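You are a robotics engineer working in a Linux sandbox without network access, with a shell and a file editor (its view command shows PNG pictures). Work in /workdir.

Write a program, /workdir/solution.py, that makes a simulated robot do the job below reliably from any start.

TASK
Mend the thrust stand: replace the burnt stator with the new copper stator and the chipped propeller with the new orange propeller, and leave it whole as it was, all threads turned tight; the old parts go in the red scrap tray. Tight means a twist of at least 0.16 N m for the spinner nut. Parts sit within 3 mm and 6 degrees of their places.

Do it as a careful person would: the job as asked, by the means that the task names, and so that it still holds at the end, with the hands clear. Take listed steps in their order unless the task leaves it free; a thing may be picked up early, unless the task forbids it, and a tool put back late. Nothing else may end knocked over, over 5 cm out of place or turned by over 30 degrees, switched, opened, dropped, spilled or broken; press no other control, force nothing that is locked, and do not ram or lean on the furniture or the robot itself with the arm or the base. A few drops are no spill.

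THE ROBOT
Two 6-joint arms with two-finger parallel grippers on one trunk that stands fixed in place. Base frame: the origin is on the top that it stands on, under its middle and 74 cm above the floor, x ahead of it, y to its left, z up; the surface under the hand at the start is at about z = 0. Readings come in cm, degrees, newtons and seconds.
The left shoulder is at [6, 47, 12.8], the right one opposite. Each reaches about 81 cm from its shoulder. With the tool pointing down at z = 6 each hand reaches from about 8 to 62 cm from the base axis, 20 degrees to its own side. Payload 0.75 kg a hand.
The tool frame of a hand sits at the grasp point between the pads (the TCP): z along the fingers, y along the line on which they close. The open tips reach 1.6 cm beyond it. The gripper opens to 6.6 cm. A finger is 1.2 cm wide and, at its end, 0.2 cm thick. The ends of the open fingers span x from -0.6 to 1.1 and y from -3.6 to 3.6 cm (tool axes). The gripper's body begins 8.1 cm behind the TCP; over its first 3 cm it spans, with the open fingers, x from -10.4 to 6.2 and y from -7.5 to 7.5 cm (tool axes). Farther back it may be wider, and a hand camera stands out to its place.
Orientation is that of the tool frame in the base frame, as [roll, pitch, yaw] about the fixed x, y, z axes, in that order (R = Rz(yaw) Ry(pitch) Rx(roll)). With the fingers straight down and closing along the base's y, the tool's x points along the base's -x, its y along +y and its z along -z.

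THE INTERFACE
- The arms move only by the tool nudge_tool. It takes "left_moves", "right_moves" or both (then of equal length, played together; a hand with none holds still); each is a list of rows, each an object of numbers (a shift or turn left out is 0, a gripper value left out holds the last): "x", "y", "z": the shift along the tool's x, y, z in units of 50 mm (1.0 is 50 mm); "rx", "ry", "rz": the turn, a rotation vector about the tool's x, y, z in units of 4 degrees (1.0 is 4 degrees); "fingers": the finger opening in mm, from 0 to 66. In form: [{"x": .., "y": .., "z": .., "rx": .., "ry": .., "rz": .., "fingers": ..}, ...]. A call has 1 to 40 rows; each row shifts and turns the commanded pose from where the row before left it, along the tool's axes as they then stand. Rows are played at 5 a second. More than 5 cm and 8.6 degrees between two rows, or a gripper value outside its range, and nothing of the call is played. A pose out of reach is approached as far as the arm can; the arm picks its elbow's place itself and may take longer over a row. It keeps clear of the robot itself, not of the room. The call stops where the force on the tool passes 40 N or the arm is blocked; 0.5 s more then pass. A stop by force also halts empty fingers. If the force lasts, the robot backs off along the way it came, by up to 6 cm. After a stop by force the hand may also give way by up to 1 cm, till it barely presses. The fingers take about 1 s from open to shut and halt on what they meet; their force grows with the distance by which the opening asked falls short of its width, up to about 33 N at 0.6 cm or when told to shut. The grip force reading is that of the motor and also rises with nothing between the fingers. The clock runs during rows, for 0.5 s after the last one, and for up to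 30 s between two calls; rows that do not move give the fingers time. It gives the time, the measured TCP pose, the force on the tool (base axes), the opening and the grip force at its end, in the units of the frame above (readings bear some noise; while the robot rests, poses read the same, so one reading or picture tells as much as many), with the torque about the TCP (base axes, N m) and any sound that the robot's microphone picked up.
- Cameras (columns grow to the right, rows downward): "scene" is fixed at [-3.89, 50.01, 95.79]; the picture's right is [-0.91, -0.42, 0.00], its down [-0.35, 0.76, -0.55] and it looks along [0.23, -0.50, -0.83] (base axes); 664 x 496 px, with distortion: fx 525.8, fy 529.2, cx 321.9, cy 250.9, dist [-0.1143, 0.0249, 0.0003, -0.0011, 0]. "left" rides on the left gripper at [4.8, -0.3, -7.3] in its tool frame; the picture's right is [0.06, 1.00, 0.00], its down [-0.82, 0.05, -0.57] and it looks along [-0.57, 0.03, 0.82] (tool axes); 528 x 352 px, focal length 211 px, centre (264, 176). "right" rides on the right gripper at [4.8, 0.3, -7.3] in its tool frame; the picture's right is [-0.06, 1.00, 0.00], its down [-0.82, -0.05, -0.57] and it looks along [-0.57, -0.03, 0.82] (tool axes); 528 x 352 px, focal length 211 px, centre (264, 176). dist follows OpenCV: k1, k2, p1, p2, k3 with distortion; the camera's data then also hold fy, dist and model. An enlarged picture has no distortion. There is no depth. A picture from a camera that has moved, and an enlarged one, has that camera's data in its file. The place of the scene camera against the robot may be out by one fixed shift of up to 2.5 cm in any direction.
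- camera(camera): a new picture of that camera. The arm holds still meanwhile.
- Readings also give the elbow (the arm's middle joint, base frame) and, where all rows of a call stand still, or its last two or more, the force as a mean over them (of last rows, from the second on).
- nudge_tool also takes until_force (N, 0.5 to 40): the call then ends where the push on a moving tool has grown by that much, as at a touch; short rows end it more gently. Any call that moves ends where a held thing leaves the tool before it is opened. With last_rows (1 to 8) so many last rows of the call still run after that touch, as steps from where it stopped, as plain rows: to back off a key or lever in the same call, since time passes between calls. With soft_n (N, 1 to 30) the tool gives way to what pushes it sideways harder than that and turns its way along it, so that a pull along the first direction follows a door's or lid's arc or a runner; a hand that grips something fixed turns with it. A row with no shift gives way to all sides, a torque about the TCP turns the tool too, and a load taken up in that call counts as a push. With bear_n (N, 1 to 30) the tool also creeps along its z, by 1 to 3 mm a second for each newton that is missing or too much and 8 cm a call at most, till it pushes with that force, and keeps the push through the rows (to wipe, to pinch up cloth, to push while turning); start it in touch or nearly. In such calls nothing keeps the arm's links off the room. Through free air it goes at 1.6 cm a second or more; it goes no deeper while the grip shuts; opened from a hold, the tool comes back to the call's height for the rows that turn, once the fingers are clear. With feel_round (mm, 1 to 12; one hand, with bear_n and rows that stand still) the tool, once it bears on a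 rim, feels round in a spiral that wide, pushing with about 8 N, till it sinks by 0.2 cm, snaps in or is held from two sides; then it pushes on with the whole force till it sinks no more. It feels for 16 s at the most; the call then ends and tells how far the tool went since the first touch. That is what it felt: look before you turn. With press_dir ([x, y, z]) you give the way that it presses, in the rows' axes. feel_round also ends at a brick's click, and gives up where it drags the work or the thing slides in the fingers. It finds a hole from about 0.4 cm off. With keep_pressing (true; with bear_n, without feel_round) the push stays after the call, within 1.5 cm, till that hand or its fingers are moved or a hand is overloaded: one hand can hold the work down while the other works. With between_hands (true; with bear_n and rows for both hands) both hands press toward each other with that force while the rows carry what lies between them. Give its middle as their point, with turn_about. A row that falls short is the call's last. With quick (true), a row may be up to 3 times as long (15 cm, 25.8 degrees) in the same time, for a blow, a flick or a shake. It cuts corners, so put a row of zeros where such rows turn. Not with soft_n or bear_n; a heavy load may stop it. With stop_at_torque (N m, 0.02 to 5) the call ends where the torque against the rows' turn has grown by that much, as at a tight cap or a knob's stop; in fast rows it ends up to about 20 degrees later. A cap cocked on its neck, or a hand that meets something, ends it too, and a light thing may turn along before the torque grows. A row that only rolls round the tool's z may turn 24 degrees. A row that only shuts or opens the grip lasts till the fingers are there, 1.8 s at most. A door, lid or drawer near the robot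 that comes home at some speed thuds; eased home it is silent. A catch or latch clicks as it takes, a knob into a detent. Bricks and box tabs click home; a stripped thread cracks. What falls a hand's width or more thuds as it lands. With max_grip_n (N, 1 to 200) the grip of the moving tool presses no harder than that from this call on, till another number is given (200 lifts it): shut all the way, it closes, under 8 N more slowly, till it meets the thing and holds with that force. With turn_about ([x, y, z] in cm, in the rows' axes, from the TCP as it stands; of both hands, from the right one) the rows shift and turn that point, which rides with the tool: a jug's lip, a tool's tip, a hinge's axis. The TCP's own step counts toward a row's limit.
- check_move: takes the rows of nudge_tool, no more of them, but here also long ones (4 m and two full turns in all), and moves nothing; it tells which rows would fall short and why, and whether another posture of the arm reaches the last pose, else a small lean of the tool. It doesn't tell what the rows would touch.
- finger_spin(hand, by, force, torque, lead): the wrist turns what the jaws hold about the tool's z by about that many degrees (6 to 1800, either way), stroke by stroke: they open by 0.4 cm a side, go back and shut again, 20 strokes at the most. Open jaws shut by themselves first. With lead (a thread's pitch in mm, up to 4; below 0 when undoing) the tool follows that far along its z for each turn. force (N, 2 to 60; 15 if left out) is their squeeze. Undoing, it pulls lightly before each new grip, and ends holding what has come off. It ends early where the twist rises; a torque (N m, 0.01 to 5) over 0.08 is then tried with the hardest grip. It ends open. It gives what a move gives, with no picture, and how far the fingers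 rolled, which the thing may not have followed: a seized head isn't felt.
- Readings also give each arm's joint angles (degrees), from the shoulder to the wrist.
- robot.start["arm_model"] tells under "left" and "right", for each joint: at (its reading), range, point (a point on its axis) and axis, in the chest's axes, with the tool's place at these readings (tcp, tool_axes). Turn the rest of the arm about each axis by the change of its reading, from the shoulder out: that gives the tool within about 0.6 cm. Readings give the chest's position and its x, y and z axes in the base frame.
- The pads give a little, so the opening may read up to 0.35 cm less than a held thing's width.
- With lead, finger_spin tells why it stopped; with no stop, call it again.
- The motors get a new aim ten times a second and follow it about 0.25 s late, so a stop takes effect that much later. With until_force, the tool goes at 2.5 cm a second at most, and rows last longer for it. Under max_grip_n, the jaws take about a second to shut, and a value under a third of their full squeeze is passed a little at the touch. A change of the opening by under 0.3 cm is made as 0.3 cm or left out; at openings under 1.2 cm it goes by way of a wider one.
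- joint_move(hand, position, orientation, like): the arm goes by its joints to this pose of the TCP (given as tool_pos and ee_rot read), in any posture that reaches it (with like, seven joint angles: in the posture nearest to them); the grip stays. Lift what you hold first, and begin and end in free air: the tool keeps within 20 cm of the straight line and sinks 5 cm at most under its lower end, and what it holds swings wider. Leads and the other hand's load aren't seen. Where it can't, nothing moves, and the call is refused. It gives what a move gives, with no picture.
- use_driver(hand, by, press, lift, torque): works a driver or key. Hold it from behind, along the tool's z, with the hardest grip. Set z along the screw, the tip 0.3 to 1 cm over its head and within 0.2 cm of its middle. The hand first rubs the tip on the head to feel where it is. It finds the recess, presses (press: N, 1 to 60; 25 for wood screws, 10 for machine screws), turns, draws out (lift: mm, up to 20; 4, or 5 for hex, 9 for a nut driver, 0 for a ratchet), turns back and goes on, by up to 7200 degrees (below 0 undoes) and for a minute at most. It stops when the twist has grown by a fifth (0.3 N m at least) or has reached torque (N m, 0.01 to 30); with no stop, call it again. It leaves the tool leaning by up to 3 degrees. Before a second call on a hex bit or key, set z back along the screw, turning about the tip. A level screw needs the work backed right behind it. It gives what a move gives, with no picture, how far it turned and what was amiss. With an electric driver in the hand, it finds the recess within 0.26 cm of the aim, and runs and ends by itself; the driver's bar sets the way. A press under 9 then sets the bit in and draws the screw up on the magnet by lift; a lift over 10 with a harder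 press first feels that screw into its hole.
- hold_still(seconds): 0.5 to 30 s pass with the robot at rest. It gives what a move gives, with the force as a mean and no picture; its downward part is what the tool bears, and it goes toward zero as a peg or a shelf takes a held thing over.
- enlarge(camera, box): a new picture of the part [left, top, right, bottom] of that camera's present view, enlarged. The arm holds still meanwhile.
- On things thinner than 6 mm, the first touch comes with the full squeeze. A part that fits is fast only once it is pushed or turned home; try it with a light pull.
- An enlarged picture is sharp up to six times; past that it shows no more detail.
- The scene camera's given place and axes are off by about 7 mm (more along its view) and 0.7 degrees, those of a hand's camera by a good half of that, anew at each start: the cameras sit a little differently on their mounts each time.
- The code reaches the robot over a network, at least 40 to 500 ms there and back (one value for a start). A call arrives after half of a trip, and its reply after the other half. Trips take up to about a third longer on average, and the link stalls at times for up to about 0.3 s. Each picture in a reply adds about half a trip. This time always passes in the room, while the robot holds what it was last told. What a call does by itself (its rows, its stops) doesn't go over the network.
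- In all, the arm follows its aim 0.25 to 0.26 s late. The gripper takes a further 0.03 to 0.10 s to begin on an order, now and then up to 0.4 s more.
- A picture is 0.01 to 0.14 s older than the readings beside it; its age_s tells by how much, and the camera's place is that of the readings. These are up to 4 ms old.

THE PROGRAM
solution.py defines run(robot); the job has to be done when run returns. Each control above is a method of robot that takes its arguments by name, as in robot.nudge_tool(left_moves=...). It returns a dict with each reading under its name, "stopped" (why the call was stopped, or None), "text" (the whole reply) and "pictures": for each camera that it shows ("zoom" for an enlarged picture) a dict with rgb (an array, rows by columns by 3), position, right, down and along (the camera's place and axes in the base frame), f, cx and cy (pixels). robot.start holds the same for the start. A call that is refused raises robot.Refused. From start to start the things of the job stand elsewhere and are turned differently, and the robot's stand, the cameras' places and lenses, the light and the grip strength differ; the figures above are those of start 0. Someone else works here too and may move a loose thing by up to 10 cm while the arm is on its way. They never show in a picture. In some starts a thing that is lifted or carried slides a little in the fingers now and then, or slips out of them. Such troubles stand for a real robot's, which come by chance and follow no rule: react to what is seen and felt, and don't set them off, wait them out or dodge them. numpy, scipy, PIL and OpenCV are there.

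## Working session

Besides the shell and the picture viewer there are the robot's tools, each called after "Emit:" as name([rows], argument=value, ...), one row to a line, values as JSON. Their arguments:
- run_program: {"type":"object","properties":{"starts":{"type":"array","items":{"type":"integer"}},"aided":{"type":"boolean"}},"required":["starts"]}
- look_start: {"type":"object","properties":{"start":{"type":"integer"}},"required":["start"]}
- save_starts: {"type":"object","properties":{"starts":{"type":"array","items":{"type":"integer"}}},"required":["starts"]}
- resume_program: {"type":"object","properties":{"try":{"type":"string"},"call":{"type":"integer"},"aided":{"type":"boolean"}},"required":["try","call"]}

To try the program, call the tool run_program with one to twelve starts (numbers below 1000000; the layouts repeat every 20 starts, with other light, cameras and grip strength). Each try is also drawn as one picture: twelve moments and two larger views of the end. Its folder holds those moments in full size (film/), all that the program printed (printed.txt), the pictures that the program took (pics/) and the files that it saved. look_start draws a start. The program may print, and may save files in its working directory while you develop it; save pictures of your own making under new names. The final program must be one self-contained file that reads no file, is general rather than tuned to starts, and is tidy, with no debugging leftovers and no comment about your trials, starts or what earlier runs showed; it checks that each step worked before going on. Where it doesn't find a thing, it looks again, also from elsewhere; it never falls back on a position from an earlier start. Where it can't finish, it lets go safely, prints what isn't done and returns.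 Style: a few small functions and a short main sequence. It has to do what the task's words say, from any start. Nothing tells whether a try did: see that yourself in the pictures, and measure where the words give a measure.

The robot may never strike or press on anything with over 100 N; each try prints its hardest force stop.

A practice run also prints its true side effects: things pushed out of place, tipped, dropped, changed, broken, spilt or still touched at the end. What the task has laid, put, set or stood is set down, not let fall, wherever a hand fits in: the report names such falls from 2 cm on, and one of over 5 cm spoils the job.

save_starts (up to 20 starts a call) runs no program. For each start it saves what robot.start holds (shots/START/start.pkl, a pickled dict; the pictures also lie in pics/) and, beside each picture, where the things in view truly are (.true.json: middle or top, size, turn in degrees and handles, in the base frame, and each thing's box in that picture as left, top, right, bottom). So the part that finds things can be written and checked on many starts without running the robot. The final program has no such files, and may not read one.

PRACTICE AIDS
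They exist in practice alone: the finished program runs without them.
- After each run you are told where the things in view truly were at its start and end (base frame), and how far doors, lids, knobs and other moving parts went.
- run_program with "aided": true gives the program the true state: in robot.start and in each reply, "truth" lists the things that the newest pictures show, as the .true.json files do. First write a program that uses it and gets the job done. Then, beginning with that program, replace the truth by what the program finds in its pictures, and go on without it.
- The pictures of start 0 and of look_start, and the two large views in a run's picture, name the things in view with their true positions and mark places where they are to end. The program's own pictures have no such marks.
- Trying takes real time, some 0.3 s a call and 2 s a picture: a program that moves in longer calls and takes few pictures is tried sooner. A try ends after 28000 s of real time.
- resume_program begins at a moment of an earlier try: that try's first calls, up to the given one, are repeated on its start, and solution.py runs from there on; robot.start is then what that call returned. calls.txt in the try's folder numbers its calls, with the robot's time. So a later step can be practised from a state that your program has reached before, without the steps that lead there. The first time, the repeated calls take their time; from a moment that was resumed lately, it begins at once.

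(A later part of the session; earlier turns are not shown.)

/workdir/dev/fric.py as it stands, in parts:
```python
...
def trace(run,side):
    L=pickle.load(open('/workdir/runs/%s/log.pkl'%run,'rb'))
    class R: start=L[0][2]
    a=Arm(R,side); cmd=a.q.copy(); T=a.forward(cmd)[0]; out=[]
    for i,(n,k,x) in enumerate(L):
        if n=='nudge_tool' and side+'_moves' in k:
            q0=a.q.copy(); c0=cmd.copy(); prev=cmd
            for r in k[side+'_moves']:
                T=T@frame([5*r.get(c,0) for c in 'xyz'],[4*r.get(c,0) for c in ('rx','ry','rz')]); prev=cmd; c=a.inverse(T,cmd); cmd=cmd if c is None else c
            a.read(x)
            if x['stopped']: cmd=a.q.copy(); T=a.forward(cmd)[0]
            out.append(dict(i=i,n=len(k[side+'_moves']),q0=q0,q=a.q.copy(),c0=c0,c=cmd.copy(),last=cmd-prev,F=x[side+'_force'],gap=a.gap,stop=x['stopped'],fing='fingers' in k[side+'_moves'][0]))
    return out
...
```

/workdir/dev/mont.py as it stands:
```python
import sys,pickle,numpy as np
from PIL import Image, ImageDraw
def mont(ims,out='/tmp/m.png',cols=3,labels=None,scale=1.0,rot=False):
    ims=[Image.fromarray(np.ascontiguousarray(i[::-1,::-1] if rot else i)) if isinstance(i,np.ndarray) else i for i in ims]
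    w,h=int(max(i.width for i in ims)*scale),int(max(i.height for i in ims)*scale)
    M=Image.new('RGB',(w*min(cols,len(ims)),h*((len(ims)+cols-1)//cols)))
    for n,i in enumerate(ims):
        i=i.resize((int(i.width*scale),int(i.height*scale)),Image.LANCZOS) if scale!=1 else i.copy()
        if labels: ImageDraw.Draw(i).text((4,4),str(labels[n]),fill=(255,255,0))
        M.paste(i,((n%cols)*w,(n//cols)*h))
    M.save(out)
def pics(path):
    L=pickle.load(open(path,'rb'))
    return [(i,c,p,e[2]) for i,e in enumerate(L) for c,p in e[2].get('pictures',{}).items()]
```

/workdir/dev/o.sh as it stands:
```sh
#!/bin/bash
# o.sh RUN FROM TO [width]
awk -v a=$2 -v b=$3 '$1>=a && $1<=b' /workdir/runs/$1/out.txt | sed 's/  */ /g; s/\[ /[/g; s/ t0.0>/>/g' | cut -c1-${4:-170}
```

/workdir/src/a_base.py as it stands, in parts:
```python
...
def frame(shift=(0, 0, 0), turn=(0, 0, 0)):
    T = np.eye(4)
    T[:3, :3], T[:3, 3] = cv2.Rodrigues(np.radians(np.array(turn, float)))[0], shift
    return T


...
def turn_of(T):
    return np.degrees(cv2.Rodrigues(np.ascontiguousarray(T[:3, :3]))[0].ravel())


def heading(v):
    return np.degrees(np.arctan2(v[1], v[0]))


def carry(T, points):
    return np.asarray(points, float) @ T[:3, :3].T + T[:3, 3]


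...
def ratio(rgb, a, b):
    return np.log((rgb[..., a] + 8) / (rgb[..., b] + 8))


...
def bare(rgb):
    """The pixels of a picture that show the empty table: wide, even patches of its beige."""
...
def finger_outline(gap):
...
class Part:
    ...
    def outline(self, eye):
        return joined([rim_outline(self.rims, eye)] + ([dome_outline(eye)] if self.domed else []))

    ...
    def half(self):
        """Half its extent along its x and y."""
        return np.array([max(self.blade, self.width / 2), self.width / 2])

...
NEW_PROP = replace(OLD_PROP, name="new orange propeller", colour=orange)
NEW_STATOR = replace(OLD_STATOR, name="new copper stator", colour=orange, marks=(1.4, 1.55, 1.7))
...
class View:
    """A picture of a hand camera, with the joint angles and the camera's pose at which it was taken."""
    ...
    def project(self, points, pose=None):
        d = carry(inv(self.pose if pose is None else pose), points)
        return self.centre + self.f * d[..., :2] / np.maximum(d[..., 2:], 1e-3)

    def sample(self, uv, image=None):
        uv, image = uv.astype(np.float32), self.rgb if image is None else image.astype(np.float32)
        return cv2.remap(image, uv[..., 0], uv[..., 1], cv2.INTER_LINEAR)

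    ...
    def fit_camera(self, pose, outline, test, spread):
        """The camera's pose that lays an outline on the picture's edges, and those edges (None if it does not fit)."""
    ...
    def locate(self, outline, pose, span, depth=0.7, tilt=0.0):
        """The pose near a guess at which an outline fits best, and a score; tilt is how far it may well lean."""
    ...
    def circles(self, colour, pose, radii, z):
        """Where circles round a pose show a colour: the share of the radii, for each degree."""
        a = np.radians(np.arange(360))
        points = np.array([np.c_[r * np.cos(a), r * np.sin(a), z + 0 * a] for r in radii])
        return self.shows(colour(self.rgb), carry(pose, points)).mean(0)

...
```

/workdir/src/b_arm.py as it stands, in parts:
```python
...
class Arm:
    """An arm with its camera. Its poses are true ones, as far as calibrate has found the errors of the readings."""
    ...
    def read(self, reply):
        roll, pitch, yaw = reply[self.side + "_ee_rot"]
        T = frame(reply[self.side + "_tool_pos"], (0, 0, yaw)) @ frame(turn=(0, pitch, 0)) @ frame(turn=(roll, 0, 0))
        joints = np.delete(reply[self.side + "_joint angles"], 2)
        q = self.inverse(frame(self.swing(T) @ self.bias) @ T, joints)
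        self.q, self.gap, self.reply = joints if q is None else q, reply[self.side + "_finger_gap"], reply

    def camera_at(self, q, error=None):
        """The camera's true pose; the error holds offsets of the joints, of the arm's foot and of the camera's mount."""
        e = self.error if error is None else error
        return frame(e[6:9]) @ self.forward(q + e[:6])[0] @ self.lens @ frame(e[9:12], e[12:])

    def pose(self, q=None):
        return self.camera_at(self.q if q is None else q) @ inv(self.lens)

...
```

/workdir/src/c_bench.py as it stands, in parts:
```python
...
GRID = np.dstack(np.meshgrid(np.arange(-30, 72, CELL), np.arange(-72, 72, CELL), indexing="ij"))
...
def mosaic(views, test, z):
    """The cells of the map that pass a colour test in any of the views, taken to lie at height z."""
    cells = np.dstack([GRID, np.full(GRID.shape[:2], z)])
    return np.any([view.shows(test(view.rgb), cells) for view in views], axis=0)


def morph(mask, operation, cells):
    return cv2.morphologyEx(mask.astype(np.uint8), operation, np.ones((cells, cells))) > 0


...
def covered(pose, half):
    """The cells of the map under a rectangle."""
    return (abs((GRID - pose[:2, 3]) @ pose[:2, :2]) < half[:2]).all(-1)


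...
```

```bash
cd /workdir && cat > dev/lib.py <<'EOF'
import pickle,glob,sys,types,numpy as np
sys.path.insert(0,'/workdir/dev')
from mont import mont
np.set_printoptions(suppress=True,linewidth=200,precision=2)
def load():
    m=types.ModuleType('s'); sys.modules['s']=m
    exec(''.join(open(f).read() for f in sorted(glob.glob('/workdir/src/*.py'))),m.__dict__); return m
S=load()
PARTS={p.name:p for p in (S.NUT,S.WASHER,S.OLD_PROP,S.HUB,S.BELL,S.OLD_STATOR,S.NEW_PROP,S.NEW_STATOR)}
def view(d):
    v=S.View.__new__(S.View); v.__dict__.update(d); v.rgb=d['rgb'].astype(np.float32); return v
def rec(run): return pickle.load(open('/tmp/rec_%s.pkl'%run,'rb'))
RUNS=sorted(f[9:-4] for f in glob.glob('/tmp/rec_*.pkl'))
EOF
cat > /tmp/a.py <<'EOF'
import sys; sys.path.insert(0,'/workdir/dev')
from lib import *
from collections import defaultdict
T=defaultdict(list)
for run in RUNS:
    R=rec(run)
    for r in R['rec']:
        p=PARTS[r['part']]; v=view(R['views'][r['call']])
        share=v.circles(p.colour,r['pose'],[p.face],p.height-0.05).mean()
        t=r['truth']; d=np.linalg.norm(np.array(t['centre'])[:2]-r['pose'][:2,3]) if t else -1
        T[p.name].append((run[-3:],r['call'],r['score'],share,d,r['pose'][2,3],r['tilt']))
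for n,L in T.items():
    A=np.array([l[2:] for l in L]); good=(A[:,0]>0.36)&(A[:,1]>0.35)
    print(n,len(L),'score pct',np.percentile(A[good,0],[0,5,50,100]),'share pct',np.percentile(A[good,1],[0,5,50,100]))
    for l,g in zip(L,good):
        if not g or l[2]<0.42: print('     ',l[0],l[1],'score %.2f share %.2f dist %.1f z %.1f tilt %g'%l[2:], 'OK' if g else '')
EOF
python3 /tmp/a.py
```

```text
new copper stator 93 score pct [0.4  0.44 0.66 0.75] share pct [0.37 0.43 0.64 0.81]
      101 444 score 0.41 share 0.54 dist 0.3 z 6.4 tilt 0 OK
      102 360 score 0.40 share 0.53 dist 1.1 z 6.6 tilt 0 OK
      104 337 score 0.69 share 0.34 dist 0.6 z -0.0 tilt 0 
      104 382 score 0.46 share 0.34 dist 0.7 z 6.5 tilt 0 
      104 383 score 0.18 share 0.28 dist 0.3 z 9.5 tilt 0 
      104 390 score 0.40 share 0.26 dist 0.7 z 6.6 tilt 0 
      104 391 score 0.22 share 0.29 dist 0.9 z 9.6 tilt 0 
      104 402 score 0.44 share 0.00 dist 1.3 z -0.7 tilt 0 
      104 409 score 0.22 share 0.00 dist 46.3 z -0.0 tilt 0 
      104 449 score 0.39 share 0.00 dist 1.7 z -0.6 tilt 0 
      104 455 score 0.40 share 0.00 dist 1.7 z -0.7 tilt 0 
      104 461 score 0.11 share 0.00 dist 38.6 z 0.5 tilt 0 
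      104 500 score 0.44 share 0.03 dist 1.5 z -0.4 tilt 0 
      104 506 score 0.42 share 0.00 dist 1.7 z -0.6 tilt 0 
      104 512 score 0.19 share 0.00 dist 38.2 z 0.4 tilt 0 
      104 548 score 0.43 share 0.00 dist 1.6 z -0.6 tilt 0 
      104 556 score 0.11 share 0.00 dist 39.0 z -0.1 tilt 0 
      104 560 score 0.19 share 0.06 dist 36.2 z -0.8 tilt 0 
      105 288 score 0.04 share 0.00 dist 7.0 z 0.6 tilt 0 
      106 400 score 0.42 share 0.64 dist 2.3 z 6.5 tilt 0 OK
      108 307 score 0.69 share 0.35 dist 0.5 z 14.6 tilt 3 
new orange propeller 69 score pct [0.37 0.38 0.62 0.73] share pct [0.38 0.79 1.   1.  ]
      101 608 score 0.39 share 0.79 dist 0.3 z 11.3 tilt 0 OK
      103 409 score 0.06 share 1.00 dist 7.4 z 0.1 tilt 0 
      103 462 score 0.37 share 0.79 dist 0.6 z 11.3 tilt 0 OK
      105 426 score 0.37 share 0.79 dist 1.1 z 11.3 tilt 0 OK
      105 451 score 0.40 share 0.79 dist 1.2 z 11.3 tilt 0 OK
      106 92 score 0.08 share 0.00 dist 31.0 z 0.5 tilt 0 
      106 130 score 0.12 share 1.00 dist 6.3 z -0.9 tilt 0 
      106 163 score 0.11 share 0.00 dist 32.7 z -0.7 tilt 0 
      107 435 score 0.31 share 0.79 dist 1.0 z 11.7 tilt 0 
      107 467 score 0.39 share 0.79 dist 1.0 z 11.3 tilt 0 OK
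      110 398 score 0.38 share 0.80 dist 0.4 z 11.3 tilt 0 OK
      111 473 score 0.38 share 0.79 dist 0.4 z 11.3 tilt 0 OK
spinner nut 251 score pct [0.37 0.48 0.59 0.68] share pct [1. 1. 1. 1.]
      105 487 score 0.37 share 1.00 dist 1.2 z -0.6 tilt 0 OK
red prop washer 78 score pct [0.55 0.57 0.75 0.83] share pct [0.86 0.91 1.   1.  ]
chipped propeller 33 score pct [0.52 0.54 0.61 0.7 ] share pct [1. 1. 1. 1.]
knurled drive hub 79 score pct [0.42 0.44 0.63 0.69] share pct [1. 1. 1. 1.]
      106 433 score 0.07 share 1.00 dist 4.0 z 0.0 tilt 0 
motor bell 89 score pct [0.52 0.62 0.75 0.83] share pct [0.83 0.84 1.   1.  ]
      101 449 score 0.06 share 0.00 dist 6.5 z 0.2 tilt 0 
burnt stator 33 score pct [0.52 0.59 0.7  0.81] share pct [0.76 0.78 0.95 1.  ]
```

```bash
cd /workdir && cat > /tmp/a.py <<'EOF'
import sys; sys.path.insert(0,'/workdir/dev')
from lib import *
import cv2
ims=[];lab=[]
for run,call in (('104',337),('104',382),('104',402),('108',307),('107',435),('103',462)):
    R=rec('016_start'+run); r=[r for r in R['rec'] if r['call']==call][0]; p=PARTS[r['part']]; v=view(R['views'][call])
    im=R['views'][call]['rgb'].copy()
    pts=S.carry(r['pose'],p.outline(S.carry(np.linalg.inv(r['pose']),v.pose[:3,3]))[0])
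    for u in v.project(pts): cv2.circle(im,tuple(int(x) for x in u),1,(0,255,0),-1)
    a=np.radians(np.arange(0,360,3)); pts=S.carry(r['pose'],np.c_[p.face*np.cos(a),p.face*np.sin(a),p.height-0.05+0*a]); uv=v.project(pts)
    c=v.sample(uv[None])[0]
    for u in uv: cv2.circle(im,tuple(int(x) for x in u),0,(0,255,255),-1)
    print(run,call,np.percentile(S.ratio(c,0,1),[10,30,50,70,90]),np.percentile(S.ratio(c,1,2),[10,30,50,70,90]))
    ims.append(im);lab.append(run+' '+str(call))
mont(ims,labels=lab,cols=3)
EOF
python3 /tmp/a.py
```

```text
104 337 [0.15 0.33 0.42 0.47 0.69] [0.04 0.14 0.28 0.35 0.49]
104 382 [0.   0.41 0.45 0.48 0.61] [0.01 0.23 0.31 0.37 0.46]
104 402 [-0.04 -0.02  0.01  0.04  0.13] [-0.06 -0.05 -0.03  0.01  0.05]
108 307 [0.19 0.44 0.53 0.69 1.  ] [0.02 0.15 0.28 0.37 0.49]
107 435 [0.04 0.61 0.62 0.63 0.65] [0.07 0.79 0.81 0.83 0.87]
103 462 [0.06 0.58 0.59 0.6  0.64] [0.07 0.48 0.51 0.55 0.66]
```

View /tmp/m.png

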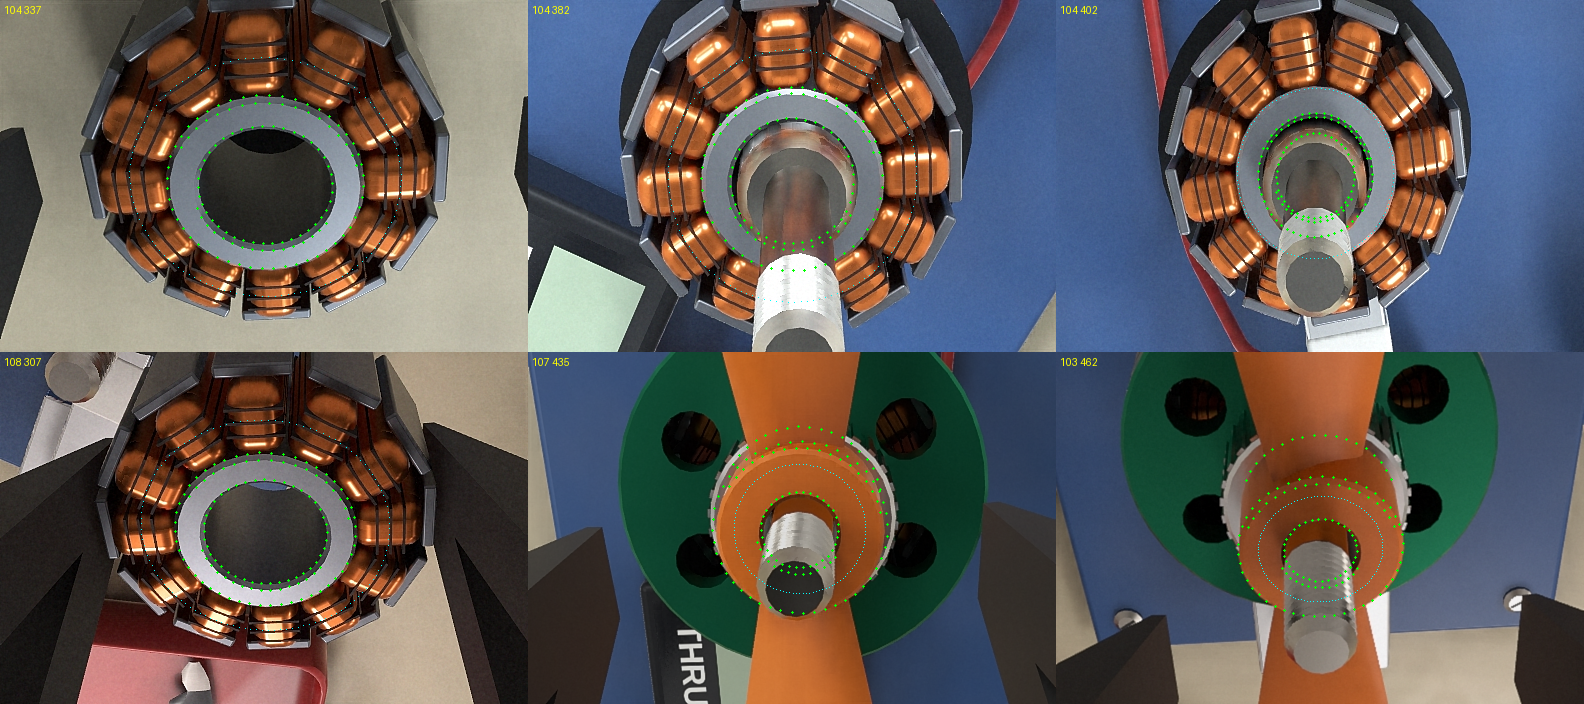

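```bash
cd /workdir && dev/o.sh 016_start106 428 470 200 | head -30; cat > /tmp/a.py <<'EOF'
import sys; sys.path.insert(0,'/workdir/dev')
from lib import *
import cv2
R=rec('016_start106'); ks=[k for k in sorted(R['views']) if k>=433][:5]
ims=[R['views'][k]['rgb'] for k in ks]; lab=list(ks)
R=rec('016_start100'); ks=sorted(R['views'])[:4]
ims+=[R['views'][k]['rgb'] for k in ks]; lab+=list(ks)
mont(ims,labels=lab,cols=3)
EOF
python3 /tmp/a.py
```

```text
 428 inspect motor bell <[32.16 2.76 6.82] 1.6> 0.500 -> <[32.17 2.64 6.75] 1.2> score 0.60 truth [30.00 1.90 6.85] yaw -90.0 tilt 0
 428 confirm_on_shaft motor bell -> True 
 428 slide_on -> True 
 428 > mount knurled drive hub t=
 428 plan knurled drive hub <[32.27 2.67 10.10] 1.6> (left, right) -> (left, <[0.12 0.22 1.95] 60.0>) 
 433 inspect knurled drive hub <[48.57 22.42 -0.13] 0.0> 1.200 -> None score 0.07 truth [45.40 26.60 0.00] yaw -92.0 tilt 1
 433 > find_again knurled drive hub t=
 443 > find knurled drive hub (view, view, view) t=
 443 sightings knurled drive hub (view, view, view) -> () 
```

View /tmp/m.png

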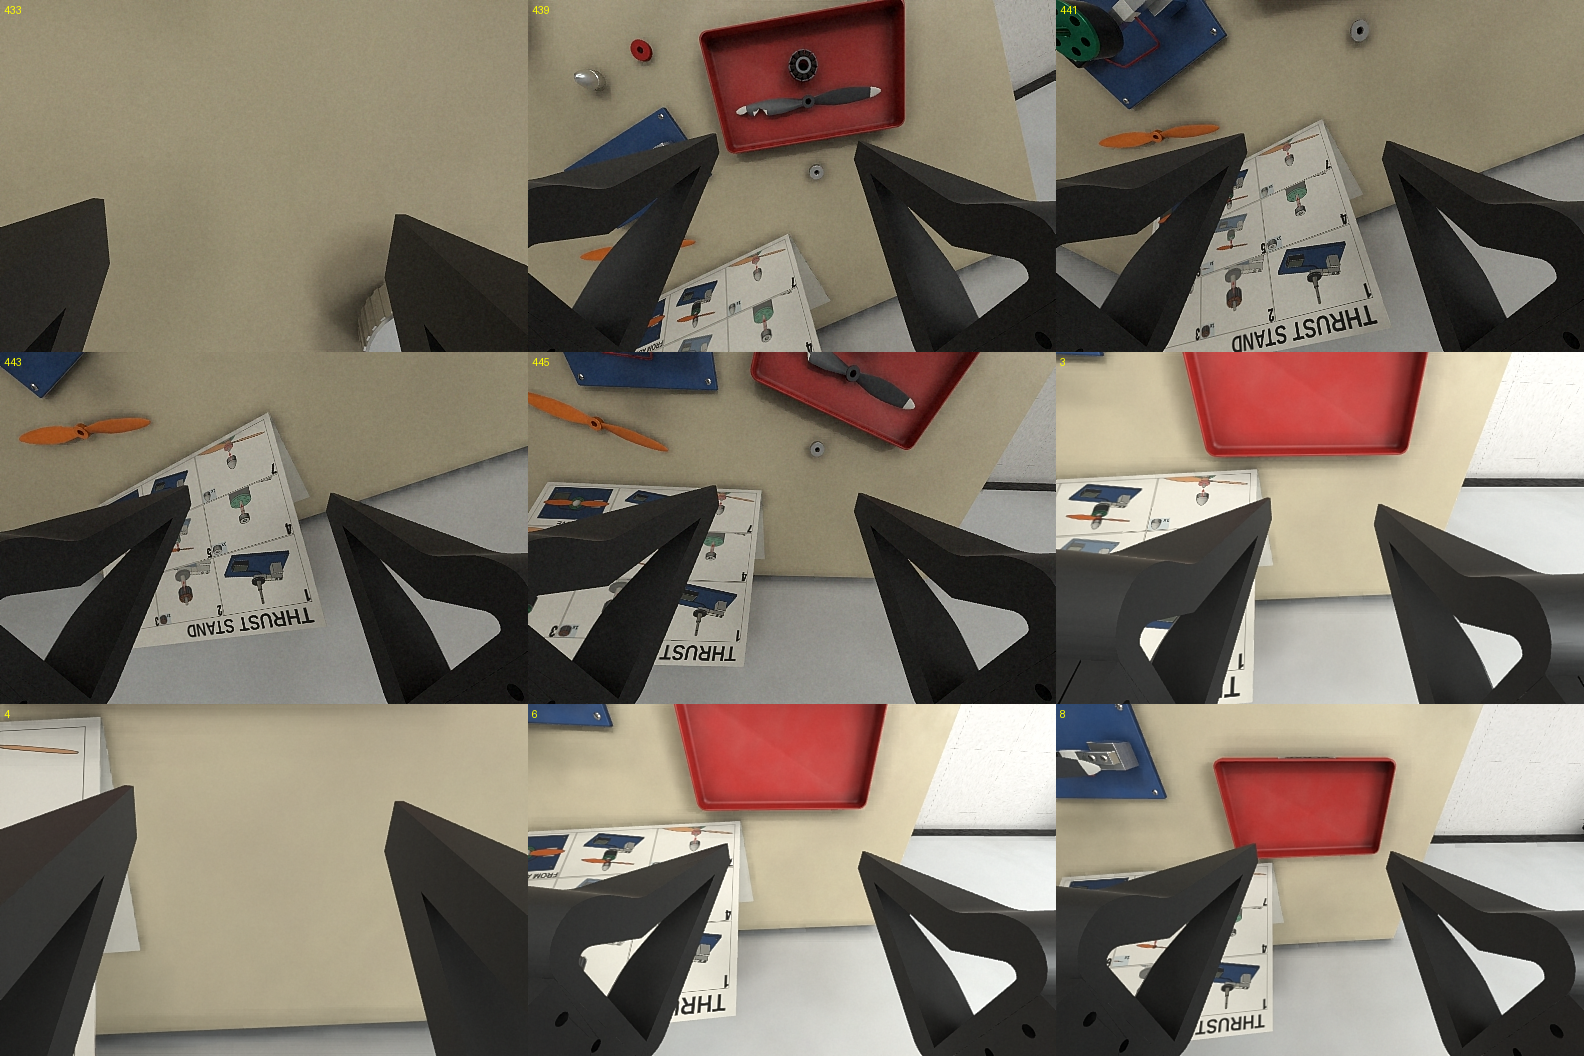

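```bash
cd /workdir && cat > /tmp/a.py <<'EOF'
import sys; sys.path.insert(0,'/workdir/dev')
from lib import *
import cv2
from numpy.linalg import inv,norm
class Rb: pass
ims=[];lab=[]
for run in RUNS:
    log=pickle.load(open('runs/%s/log.pkl'%run,'rb')); R=rec(run); rb=Rb(); rb.start=log[0][2]
    for side in ('left','right'):
        arm=S.Arm(rb,side); ks=[k for k in sorted(R['views']) if R['views'][k]['side']==side][:2]
        gap=log[ks[0]-1][2][side+'_finger_gap']; outline=S.finger_outline(gap); lens=arm.mount; out=[]
        for k in ks:
            v=view(R['views'][k])
            test=lambda inner, outer: (inner.max(-1) < 90) & (outer.max(-1) > inner.max(-1) + 35)
            lens,edges=v.fit_camera(lens,lambda eye:outline,test,np.repeat([0.5,0.15],3))
            d=inv(arm.mount)@lens; out.append('f%4d %s %s n%s'%(v.f,d[:3,3],S.turn_of(d),None if edges is None else len(edges[0])))
            if run.endswith('100') and side=='left':
                im=R['views'][k]['rgb'].copy()
                for L,c in ((arm.mount,(255,0,0)),(lens,(0,255,0))):
                    for u in v.project(outline[0],L): cv2.circle(im,tuple(int(x) for x in u),1,c,-1)
                ims.append(im)
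        inner=v.sample(v.project(outline[0]*[1,1.1,1],lens)[None])[0].max(-1)
        print(run[-3:],side[0],' | '.join(out),np.percentile(inner,[50,90]))
mont(ims)
EOF
python3 /tmp/a.py
```

```text
100 l f 253 [-0.16 -0.31 -0.7 ] [ 0.02  0.02 -0.02] n72 | f 616 [-0.25 -0.24 -0.71] [ 0.32  0.48 -0.02] n72 [ 63.73 210.79]
100 r f 255 [ 0.62  1.47 -3.9 ] [0.03 0.03 3.97] n56 | f 838 [-0.1   3.59 -3.38] [9.33 2.22 5.32] n45 [ 71.18 164.64]
101 l f 253 [0.04 0.12 0.41] [ 0.02  0.06 -0.2 ] n72 | f 542 [0.02 0.14 0.38] [ 0.05  0.16 -0.23] n72 [ 51.98 169.38]
101 r f 256 [ 0.16  0.06 -0.  ] [-0.03 -0.04  0.  ] n69 | f 574 [ 0.21  0.06 -0.01] [-0.11 -0.33 -0.04] n69 [ 46.71 146.95]
102 l f 255 [ 0.46  0.06 -0.16] [0.01 0.01 0.14] n72 | f 580 [ 0.45  0.06 -0.17] [0.01 0.08 0.14] n72 [ 54.79 174.02]
102 r f 254 [ 0.1  -0.35 -0.32] [0.03 0.02 0.15] n72 | f 590 [ 0.1  -0.35 -0.33] [-0.03  0.05  0.18] n72 [ 49.88 175.02]
103 l f 253 [ 0.31 -0.16  0.11] [0.03 0.82 0.25] n72 | f 560 [ 0.28 -0.14  0.07] [0.1  0.99 0.26] n71 [ 54.35 166.07]
103 r f 254 [3.07 0.18 0.75] [  0.09 -19.77  12.16] nNone | f 531 [2.86 0.55 0.52] [  2.37 -18.35  12.11] nNone [ 89.89 184.01]
104 l f 254 [ 0.25 -0.21 -0.52] [0.02 0.09 0.59] n71 | f 602 [ 0.15 -0.2  -0.54] [0.04 0.64 0.58] n70 [ 62.49 183.47]
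104 r f 252 [ 0.08 -0.24  0.17] [-0.   -0.15  0.22] n70 | f 557 [ 0.2  -0.24  0.16] [ 0.02 -0.83  0.26] n71 [ 69.1  241.34]
105 l f 254 [-0.2  -0.13 -0.03] [ 0.05  0.05 -0.2 ] n72 | f 574 [-0.29 -0.11 -0.07] [ 0.09  0.52 -0.21] n72 [ 48.56 149.02]
105 r f 252 [0.23 0.1  0.38] [ 0.05 -0.02 -0.12] n62 | f 542 [0.26 0.11 0.38] [ 0.11 -0.21 -0.15] n62 [ 50.59 155.98]
106 l f 254 [ 0.21 -0.13 -0.17] [0.   0.02 0.22] n72 | f 580 [ 0.2  -0.11 -0.18] [0.03 0.06 0.23] n72 [ 46.08 179.7 ]
106 r f 254 [-0.22  0.07  0.35] [-0.01 -0.03 -0.03] n62 | f 546 [-0.21  0.07  0.35] [-0.02 -0.1  -0.01] n60 [ 59.44 172.83]
107 l f 254 [-0.18  0.36  0.1 ] [-0.02  0.02  0.02] n72 | f 567 [-0.2   0.36  0.06] [-0.16  0.1   0.02] n72 [ 60.71 188.  ]
107 r f 257 [ 0.01 -0.11  0.8 ] [-0.   -0.59  0.32] n72 | f 527 [ 0.04 -0.12  0.78] [-0.07 -0.78  0.32] n72 [ 53.13 159.61]
108 l f 254 [0.19 0.29 0.32] [-0.    0.11 -0.18] n72 | f 550 [0.14 0.32 0.27] [ 0.04  0.43 -0.16] n71 [ 59.5 194.4]
108 r f 257 [ 0.35 -0.12 -0.74] [-0.   -0.02 -0.49] n62 | f 630 [ 0.39 -0.12 -0.76] [-0.04 -0.26 -0.51] n62 [ 48.96 149.38]
109 l f 255 [-0.04 -0.26 -0.  ] [0.07 0.01 0.2 ] n72 | f 571 [-0.05 -0.18 -0.03] [0.44 0.04 0.25] n72 [ 50.99 161.17]
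109 r f 256 [0.47 0.18 0.14] [ 0.02 -0.05  0.24] n72 | f 566 [0.52 0.19 0.12] [ 0.02 -0.28  0.24] n72 [ 54.88 197.95]
110 l f 253 [-0.01  0.19  0.57] [-0.03  0.04  0.26] n72 | f 531 [-0.04  0.19  0.52] [-0.16  0.2   0.24] n72 [ 46.55 173.97]
110 r f 254 [ 0.65  0.14 -3.09] [0.   0.   0.06] n46 | f 774 [ 0.66  0.15 -3.07] [ 0.02 -0.03  0.09] nNone [ 75.27 201.14]
111 l f 254 [0.16 0.49 0.18] [-0.12  0.07  0.33] n70 | f 557 [0.1  0.37 0.14] [-0.95  0.42  0.32] n71 [ 53.85 201.9 ]
111 r f 255 [-0.45  0.27  0.59] [ 0.03 -0.58  0.45] n61 | f 533 [-0.42  0.28  0.57] [ 0.06 -0.77  0.47] n60 [ 51.98 174.75]
```

View /tmp/m.png

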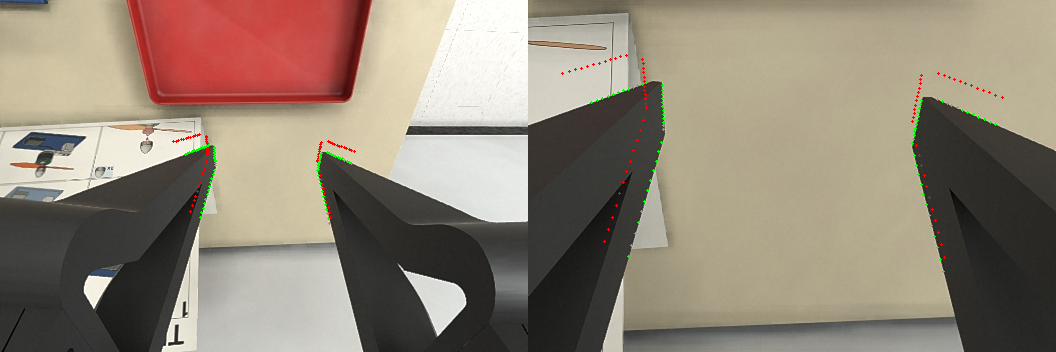

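```bash
cd /workdir && sed -i "s/run.endswith('100') and side=='left'/run[-3:] in ('100','103','110') and side=='right' and k==ks[0]/" /tmp/a.py && python3 /tmp/a.py >/dev/null
```

```text
(no output)
```

View /tmp/m.png

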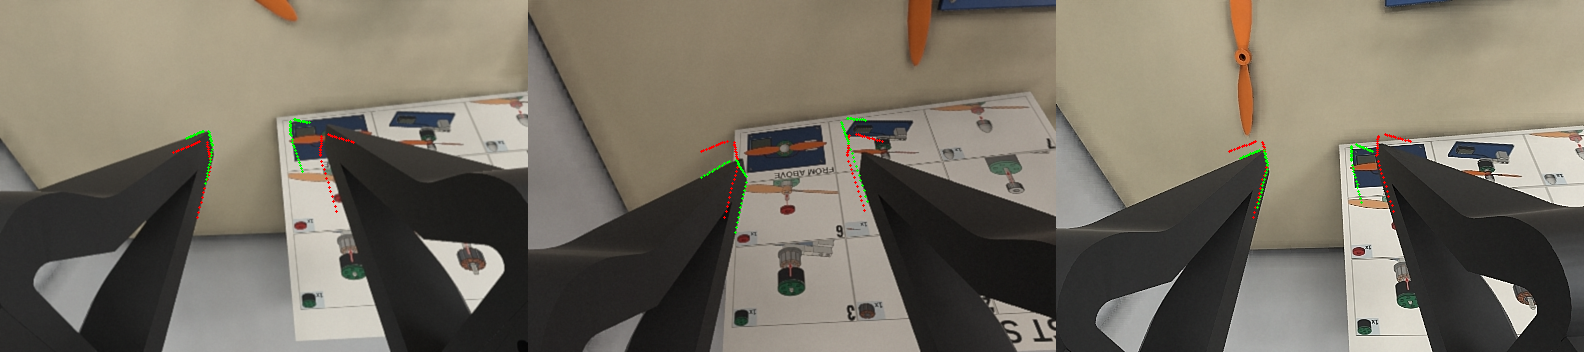

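```bash
cd /workdir && for r in runs/016*; do echo -n "${r: -3}: "; grep -h " enter " $r/out.txt | sed -E 's/.*> ([0-9.]+) \((.*)\) -> (True|False) depth \[(.*)\] F (.*)/\1 \4 \5/' | awk '{ if ($1!=l) printf "| %s: ", substr($1,1,4); l=$1; printf "%s(%d) ", $4, $5}'; echo; done; cat > /tmp/a.py <<'EOF'
import sys,time; sys.path.insert(0,'/workdir/dev')
from lib import *
import cv2
from numpy.linalg import inv,norm
def copper(rgb): return (S.ratio(rgb,0,1)>0.25)&(S.ratio(rgb,1,2)>0.15)
S.NEW_STATOR.colour=copper
def blobs(v,part):
    mask=S.mosaic([v],lambda rgb: part.colour(rgb)&~S.morph(S.bare(rgb),cv2.MORPH_DILATE,3),part.height/2).astype(np.float32)
    s=0.3*part.width/S.CELL
    blob=cv2.GaussianBlur(mask,(0,0),s)-cv2.GaussianBlur(mask,(0,0),2*s)
    peaks=(blob==cv2.dilate(blob,np.ones((5,5))))&(blob>0.1)
    o=np.argsort(-blob[peaks]); return S.GRID[peaks][o],blob[peaks][o]
from collections import defaultdict
T=defaultdict(list)
for run in RUNS[1:8]:
    R=rec(run); st=R['stand']
    wide=[k for k in sorted(R['views']) if R['views'][k]['f']<230 and k>60]
    for k in wide[::2][:14]:
        v=view(R['views'][k])
        sn=[n for n in v.truth if 'stand' in n]
        for p in (S.NUT,S.WASHER,S.HUB,S.BELL,S.OLD_STATOR,S.NEW_STATOR):
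            t=v.truth.get(p.name)
            if not t or t['centre'][2]>p.height/2+0.6: continue
            uv=v.project(np.array(t['centre']))
            if not (15<uv[0]<510 and 15<uv[1]<130): continue
            g,b=blobs(v,p); d=norm(g-np.array(t['centre'])[:2],axis=1) if len(g) else np.array([99])
            rank=d.argmin() if d.min()<3.5 else -1
            sc=[v.locate(p.outline,S.frame((*x,0)),1.0)[1] for x in g[:8]]
            T[p.name].append((run[-3:],k,rank,b[rank] if rank>=0 else 0,sc[rank] if 0<=rank<8 else 0,max([s for i,s in enumerate(sc) if i!=rank],default=0),len(g)))
for n,L in T.items():
    print(n,len(L)); print('   ',' '.join('%s/%d:r%d b%.2f s%.2f/%.2f'%l[:6] for l in L if l[2]!=0 or l[4]<l[5]+0.1))
    A=np.array([l[2:] for l in L]); print('    median',np.median(A,0))
EOF
time python3 /tmp/a.py
```

```text
100: 
101: | 14.2: -0.84(-6) | 9.50: -0.25(0) -0.25(8) -0.28(5) -0.35(2) -0.26(0) -0.26(9) -0.29(-1) -0.27(7) | 14.2: -0.63(-6) | 9.50: -0.28(1) -0.31(1) -0.31(1) -0.96(2) | 11.3: 0.11(14) 0.08(9) 0.08(10) 0.08(6) -0.48(-3) -0.35(2) 0.03(9) 0.09(7) -1.34(-2) | 14.2: -0.87(-3) -0.94(-4) -0.46(2) -0.89(-3) -0.38(1) 
102: | 14.2: -1.41(-5) | 9.50: -0.20(3) -0.21(3) -0.22(7) -0.21(11) -0.22(12) -1.09(0) | 11.3: -0.98(0) | 14.2: -0.96(1) -0.82(-2) -0.79(2) -0.30(6) -0.56(5) 
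103: | 14.2: -1.02(-1) | 9.50: -0.37(-2) -0.75(-2) | 11.3: -0.89(0) | 14.2: -0.86(1) -0.79(-4) -0.23(6) -0.32(7) -1.21(-1) -0.66(-1) 
104: | 14.2: -1.24(-2) | 9.50: -1.16(0) 
105: | 14.2: -0.98(-2) | 9.50: -0.90(-1) | 11.3: -0.59(1) -0.62(0) | 14.2: -0.94(1) -0.66(1) -0.82(0) -1.04(-1) -0.45(4) 
106: | 14.2: -0.72(0) | 9.50: -0.55(-2) -0.93(-3) | 11.3: -0.80(0) 
107: | 14.2: -0.53(-2) -1.30(0) | 9.50: -0.18(3) -0.13(1) -1.09(-2) | 11.3: -1.21(-3) | 14.2: -1.02(-1) -1.18(0) -0.82(-1) -1.30(0) -0.58(7) 
108: | 14.2: -0.96(0) | 9.50: -0.60(0) | 11.3: -0.46(2) -0.80(-2) | 14.2: -0.96(-3) -1.13(-4) -0.97(-3) -0.45(6) 
109: | 14.2: -1.07(0) | 9.50: -0.77(1) | 11.3: -0.97(-2) | 14.2: -0.93(4) -1.05(0) -0.27(2) -1.27(0) -0.48(5) 
110: | 14.2: -0.99(0) | 9.50: -0.20(7) -0.75(1) | 11.3: -1.38(-2) | 14.2: -1.06(0) -0.93(1) -1.00(-2) -0.67(7) 
111: | 14.2: -0.92(-5) | 9.50: -0.35(1) -0.48(2) -0.59(0) -0.49(0) 0.03(5) -0.68(0) | 11.3: -0.58(1) -0.95(1) | 14.2: -0.77(1) -0.69(2) -0.67(3) -0.51(-1) 
new copper stator 13
    101/79:r3 b0.20 s0.44/0.39 101/251:r2 b0.18 s0.52/0.44 101/336:r2 b0.21 s0.59/0.36 101/341:r2 b0.23 s0.44/0.40 102/91:r5 b0.20 s0.50/0.42 103/85:r7 b0.22 s0.49/0.40 104/106:r4 b0.22 s0.51/0.34 104/343:r4 b0.18 s0.70/0.23 105/81:r9 b0.19 s0.00/0.39 106/85:r3 b0.21 s0.50/0.21 106/108:r-1 b0.00 s0.00/0.47 107/79:r7 b0.19 s0.51/0.30
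    median [3.   0.2  0.5  0.39 6.  ]
knurled drive hub 4
    107/263:r2 b0.45 s0.42/0.43
    median [ 0.    0.42  0.64  0.28 78.  ]
motor bell 4
    
    median [0.   0.45 0.73 0.   1.  ]
red prop washer 6
    105/248:r-1 b0.00 s0.00/0.21
    median [ 0.    0.43  0.77  0.31 11.  ]
spinner nut 6
    103/417:r2 b0.38 s0.49/0.33 104/347:r2 b0.38 s0.35/0.38 104/398:r0 b0.44 s0.30/0.33 105/298:r2 b0.38 s0.40/0.38 107/468:r2 b0.39 s0.33/0.30
    median [ 2.    0.39  0.38  0.33 88.5 ]
real	0m30.606s
user	0m30.277s
sys	0m1.230s
```

```bash
cd /workdir && cp -r src dev/v3 && cat > /tmp/a.py <<'EOF'
import sys,time; sys.path.insert(0,'/workdir/dev')
from lib import *
import cv2
from numpy.linalg import inv,norm
G=S.GRID; mosaic=S.mosaic; bare=S.bare; covered=S.covered; frame=S.frame
def copper(rgb): return (S.ratio(rgb,0,1)>0.25)&(S.ratio(rgb,1,2)>0.2)
S.NEW_STATOR.colour=copper
def matches(views,colour,z,half,bias=0):
    table=mosaic(views,bare,z); shown=mosaic(views,lambda rgb:colour(rgb)&~S.morph(bare(rgb),cv2.MORPH_DILATE,3),z)&~table
    votes=1.0*shown-table+bias
    yaws=range(-90,90,2) if half[0]!=half[1] else [0]
    sc=[]
    for yaw in yaws:
        core,wide=(covered(frame((*G[40,40],0),(0,0,yaw)),half+m)[:81,:81] for m in (0.2,2.2))
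        ring=wide&~core
        sc.append(cv2.filter2D(votes,-1,core/core.sum())-0.5*cv2.filter2D(votes,-1,ring/ring.sum()))
    sc=np.array(sc); best=sc.max(0); out=[]
    for _ in range(5):
        c=np.unravel_index(best.argmax(),best.shape); pose=frame((*G[c],0),(0,0,yaws[sc[:,c[0],c[1]].argmax()]))
        out.append((best[c],pose)); best[covered(pose,half+2)]=-9
    return out
class Rb: pass
def show(m,t):
    return ' '.join('%s%.2f'%('*' if norm(p[:2,3]-np.array(t['centre'])[:2])<3.5 else '',s) for s,p in m[:3])+' d%s y%.0f/%s'%(m[0][1][:2,3]-np.array(t['centre'])[:2],S.heading(m[0][1][:3,0]),t.get('yaw'))
if __name__=='__main__':
  for run in RUNS:
    R=rec(run); log=pickle.load(open('runs/%s/log.pkl'%run,'rb')); rb=Rb(); rb.start=log[0][2]
    ks=[k for k in sorted(R['views']) if R['views'][k]['f']<215][:12]; vs=[view(R['views'][k]) for k in ks]; truth=R['views'][sorted(R['views'])[30]]['truth']
    if run==RUNS[0]: print(list(truth))
    print(run[-3:],'stator',show(matches(vs,copper,1.2,S.NEW_STATOR.half),truth['new copper stator']),'| prop',show(matches(vs,S.orange,0.55,S.NEW_PROP.half),truth['new orange propeller']))
    for v in vs:
        arm=S.Arm(rb,v.side); arm.lens=v.lens; v.pose=arm.camera_at(v.q)
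    st=dict(centre=R['stand'][:3,3],yaw=round(S.heading(R['stand'][:3,0])))
    print('    plate',' / '.join(show(matches([v for v in vs if v.side in s],S.blue,0.7,S.PLATE),st) for s in (['left'],['right'],['left','right'])),'| tray',show(matches(vs,S.red,3,S.TRAY),truth['red scrap tray']))
EOF
cp /tmp/a.py /tmp/mt.py; time python3 /tmp/a.py
```

```text
['new copper stator', 'motor bell', 'knurled drive hub', 'new orange propeller', 'red prop washer', 'spinner nut', 'burnt stator', 'chipped propeller', 'red scrap tray', 'thrust stand leaflet']
100 stator *1.09 0.87 0.86 d[ 1.5 -0.4] y0/33.0 | prop *1.26 0.44 0.38 d[ 0.6 -0.3] y54/-126.0
    plate *0.82 0.33 0.28 d[-1.63 -2.49] y10/0 / 0.88 0.48 0.26 d[-6.63  2.51] y2/0 / 0.50 0.31 0.26 d[-5.63 -0.49] y-2/0 | tray 0.36 0.24 0.21 d[-3.4 -2.8] y-2/-89.0
101 stator *1.09 0.87 0.83 d[ 0.1 -0.5] y0/-23.0 | prop *1.20 0.48 0.45 d[-0.7 -0.2] y26/-155.0
    plate *1.10 0.33 0.31 d[ 2.23 -0.98] y4/0 / *1.12 0.54 0.29 d[-0.27  0.52] y0/0 / *1.21 0.64 0.31 d[ 1.23 -0.48] y4/0 | tray *1.36 0.32 0.26 d[-0.8 -1.3] y2/-89.0
102 stator *1.21 0.92 0.85 d[-0.6 -0.6] y0/-163.0 | prop *1.16 0.51 0.48 d[-1.2  0.2] y-6/174.0
    plate *0.85 0.32 0.28 d[ 1.1  -2.05] y8/0 / *1.02 0.51 0.34 d[0.1  0.45] y0/0 / *1.14 0.48 0.34 d[ 1.1  -1.05] y2/0 | tray *1.18 0.38 0.27 d[-2. -2.] y-2/-91.0
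103 stator *1.05 0.85 0.82 d[ 0.4 -0.3] y0/38.0 | prop *1.16 0.42 0.34 d[-0.2 -0.3] y10/-170.0
    plate *1.08 0.28 0.25 d[-1.37  0.66] y-4/0 / *1.01 0.27 0.24 d[-0.87 -0.34] y-8/0 / *1.29 0.28 0.28 d[-0.87  0.16] y-4/0 | tray *1.16 0.28 0.27 d[-0.7 -1.1] y-24/-110.0
104 stator *1.03 0.89 0.84 d[ 0.4 -0.5] y0/6.0 | prop *1.19 0.42 0.35 d[0.1 0.2] y-22/159.0
    plate *0.88 0.29 0.28 d[-0.18  1.22] y-2/0 / *0.89 0.58 0.29 d[-3.18 -0.28] y0/0 / *1.09 0.56 0.32 d[-2.68 -0.28] y-4/0 | tray *1.09 0.36 0.29 d[0.1 0.9] y6/-79.0
105 stator *1.01 0.81 0.76 d[-0.8 -0.5] y0/-48.0 | prop *1.28 0.43 0.42 d[-1.2 -0.1] y-18/162.0
    plate *0.95 0.36 0.29 d[ 0.17 -0.58] y0/-1 / 1.01 0.59 0.31 d[4.17 0.92] y-10/-1 / *0.87 0.66 0.35 d[ 2.17 -0.08] y-2/-1 | tray *0.94 0.26 0.25 d[ 0.5 -0.9] y2/-90.0
106 stator 1.17 0.85 0.80 d[3.7 1.1] y0/60.0 | prop *1.23 0.56 0.54 d[2.7 1.2] y72/69.0
    plate 1.08 0.29 0.28 d[-4.77  0.33] y0/2 / *0.89 0.26 0.24 d[-0.77 -0.17] y0/2 / *0.92 0.28 0.28 d[-2.77 -0.17] y-6/2 | tray *1.36 0.29 0.29 d[-2.5  0.2] y-24/-110.0
107 stator *1.06 1.01 0.90 d[1.2 0.5] y0/68.0 | prop *1.19 0.44 0.43 d[0.6 1.3] y80/80.0
    plate *1.11 0.28 0.27 d[-1.58  1.13] y0/2 / 0.78 0.32 0.24 d[ 3.42 -4.37] y10/2 / 0.59 0.31 0.30 d[ 2.42 -4.37] y24/2 | tray *1.39 0.24 0.23 d[-1.3  0.8] y0/-89.0
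108 stator *1.13 0.84 0.81 d[ 0.3 -0.7] y0/98.0 | prop *1.24 0.50 0.49 d[ 0.  -0.4] y-56/124.0
    plate *1.07 0.39 0.27 d[-0.37  2.97] y-4/-1 / *0.87 0.31 0.28 d[-1.37  0.47] y-12/-1 / *1.14 0.37 0.32 d[-0.37  2.97] y-4/-1 | tray *1.29 0.53 0.26 d[0. 1.] y20/-70.0
109 stator *1.12 0.87 0.86 d[0. 0.] y0/-164.0 | prop *1.25 0.45 0.33 d[-0.2 -0.1] y-26/-25.0
    plate *0.95 0.29 0.29 d[0.67 0.47] y0/0 / *0.92 0.33 0.27 d[-2.83  1.97] y-2/0 / *1.06 0.37 0.29 d[-0.33  0.97] y-6/0 | tray *1.05 0.28 0.26 d[ 0.3 -0.4] y6/-85.0
110 stator *1.05 0.88 0.88 d[ 0.3 -0.3] y0/-22.0 | prop *1.25 0.43 0.32 d[-0.4 -0.3] y-12/168.0
    plate 0.82 0.26 0.25 d[-3.62  0.87] y-8/0 / *1.00 0.58 0.29 d[-2.62  0.87] y-2/0 / *1.05 0.62 0.29 d[-3.12  0.87] y-4/0 | tray *1.21 0.27 0.23 d[1.1 0.3] y-12/-91.0
111 stator *1.17 0.88 0.84 d[ 0.2 -0.4] y0/103.0 | prop *1.18 0.41 0.37 d[-0.3 -0.1] y-74/-74.0
    plate *0.91 0.29 0.28 d[-1.45 -1.57] y2/0 / *1.14 0.58 0.44 d[ 2.05 -2.07] y0/0 / *1.10 0.61 0.48 d[ 1.05 -1.57] y2/0 | tray *1.12 0.27 0.26 d[-2.1 -2.5] y-20/-109.0
real	2m29.478s
user	2m26.545s
sys	0m4.129s
```

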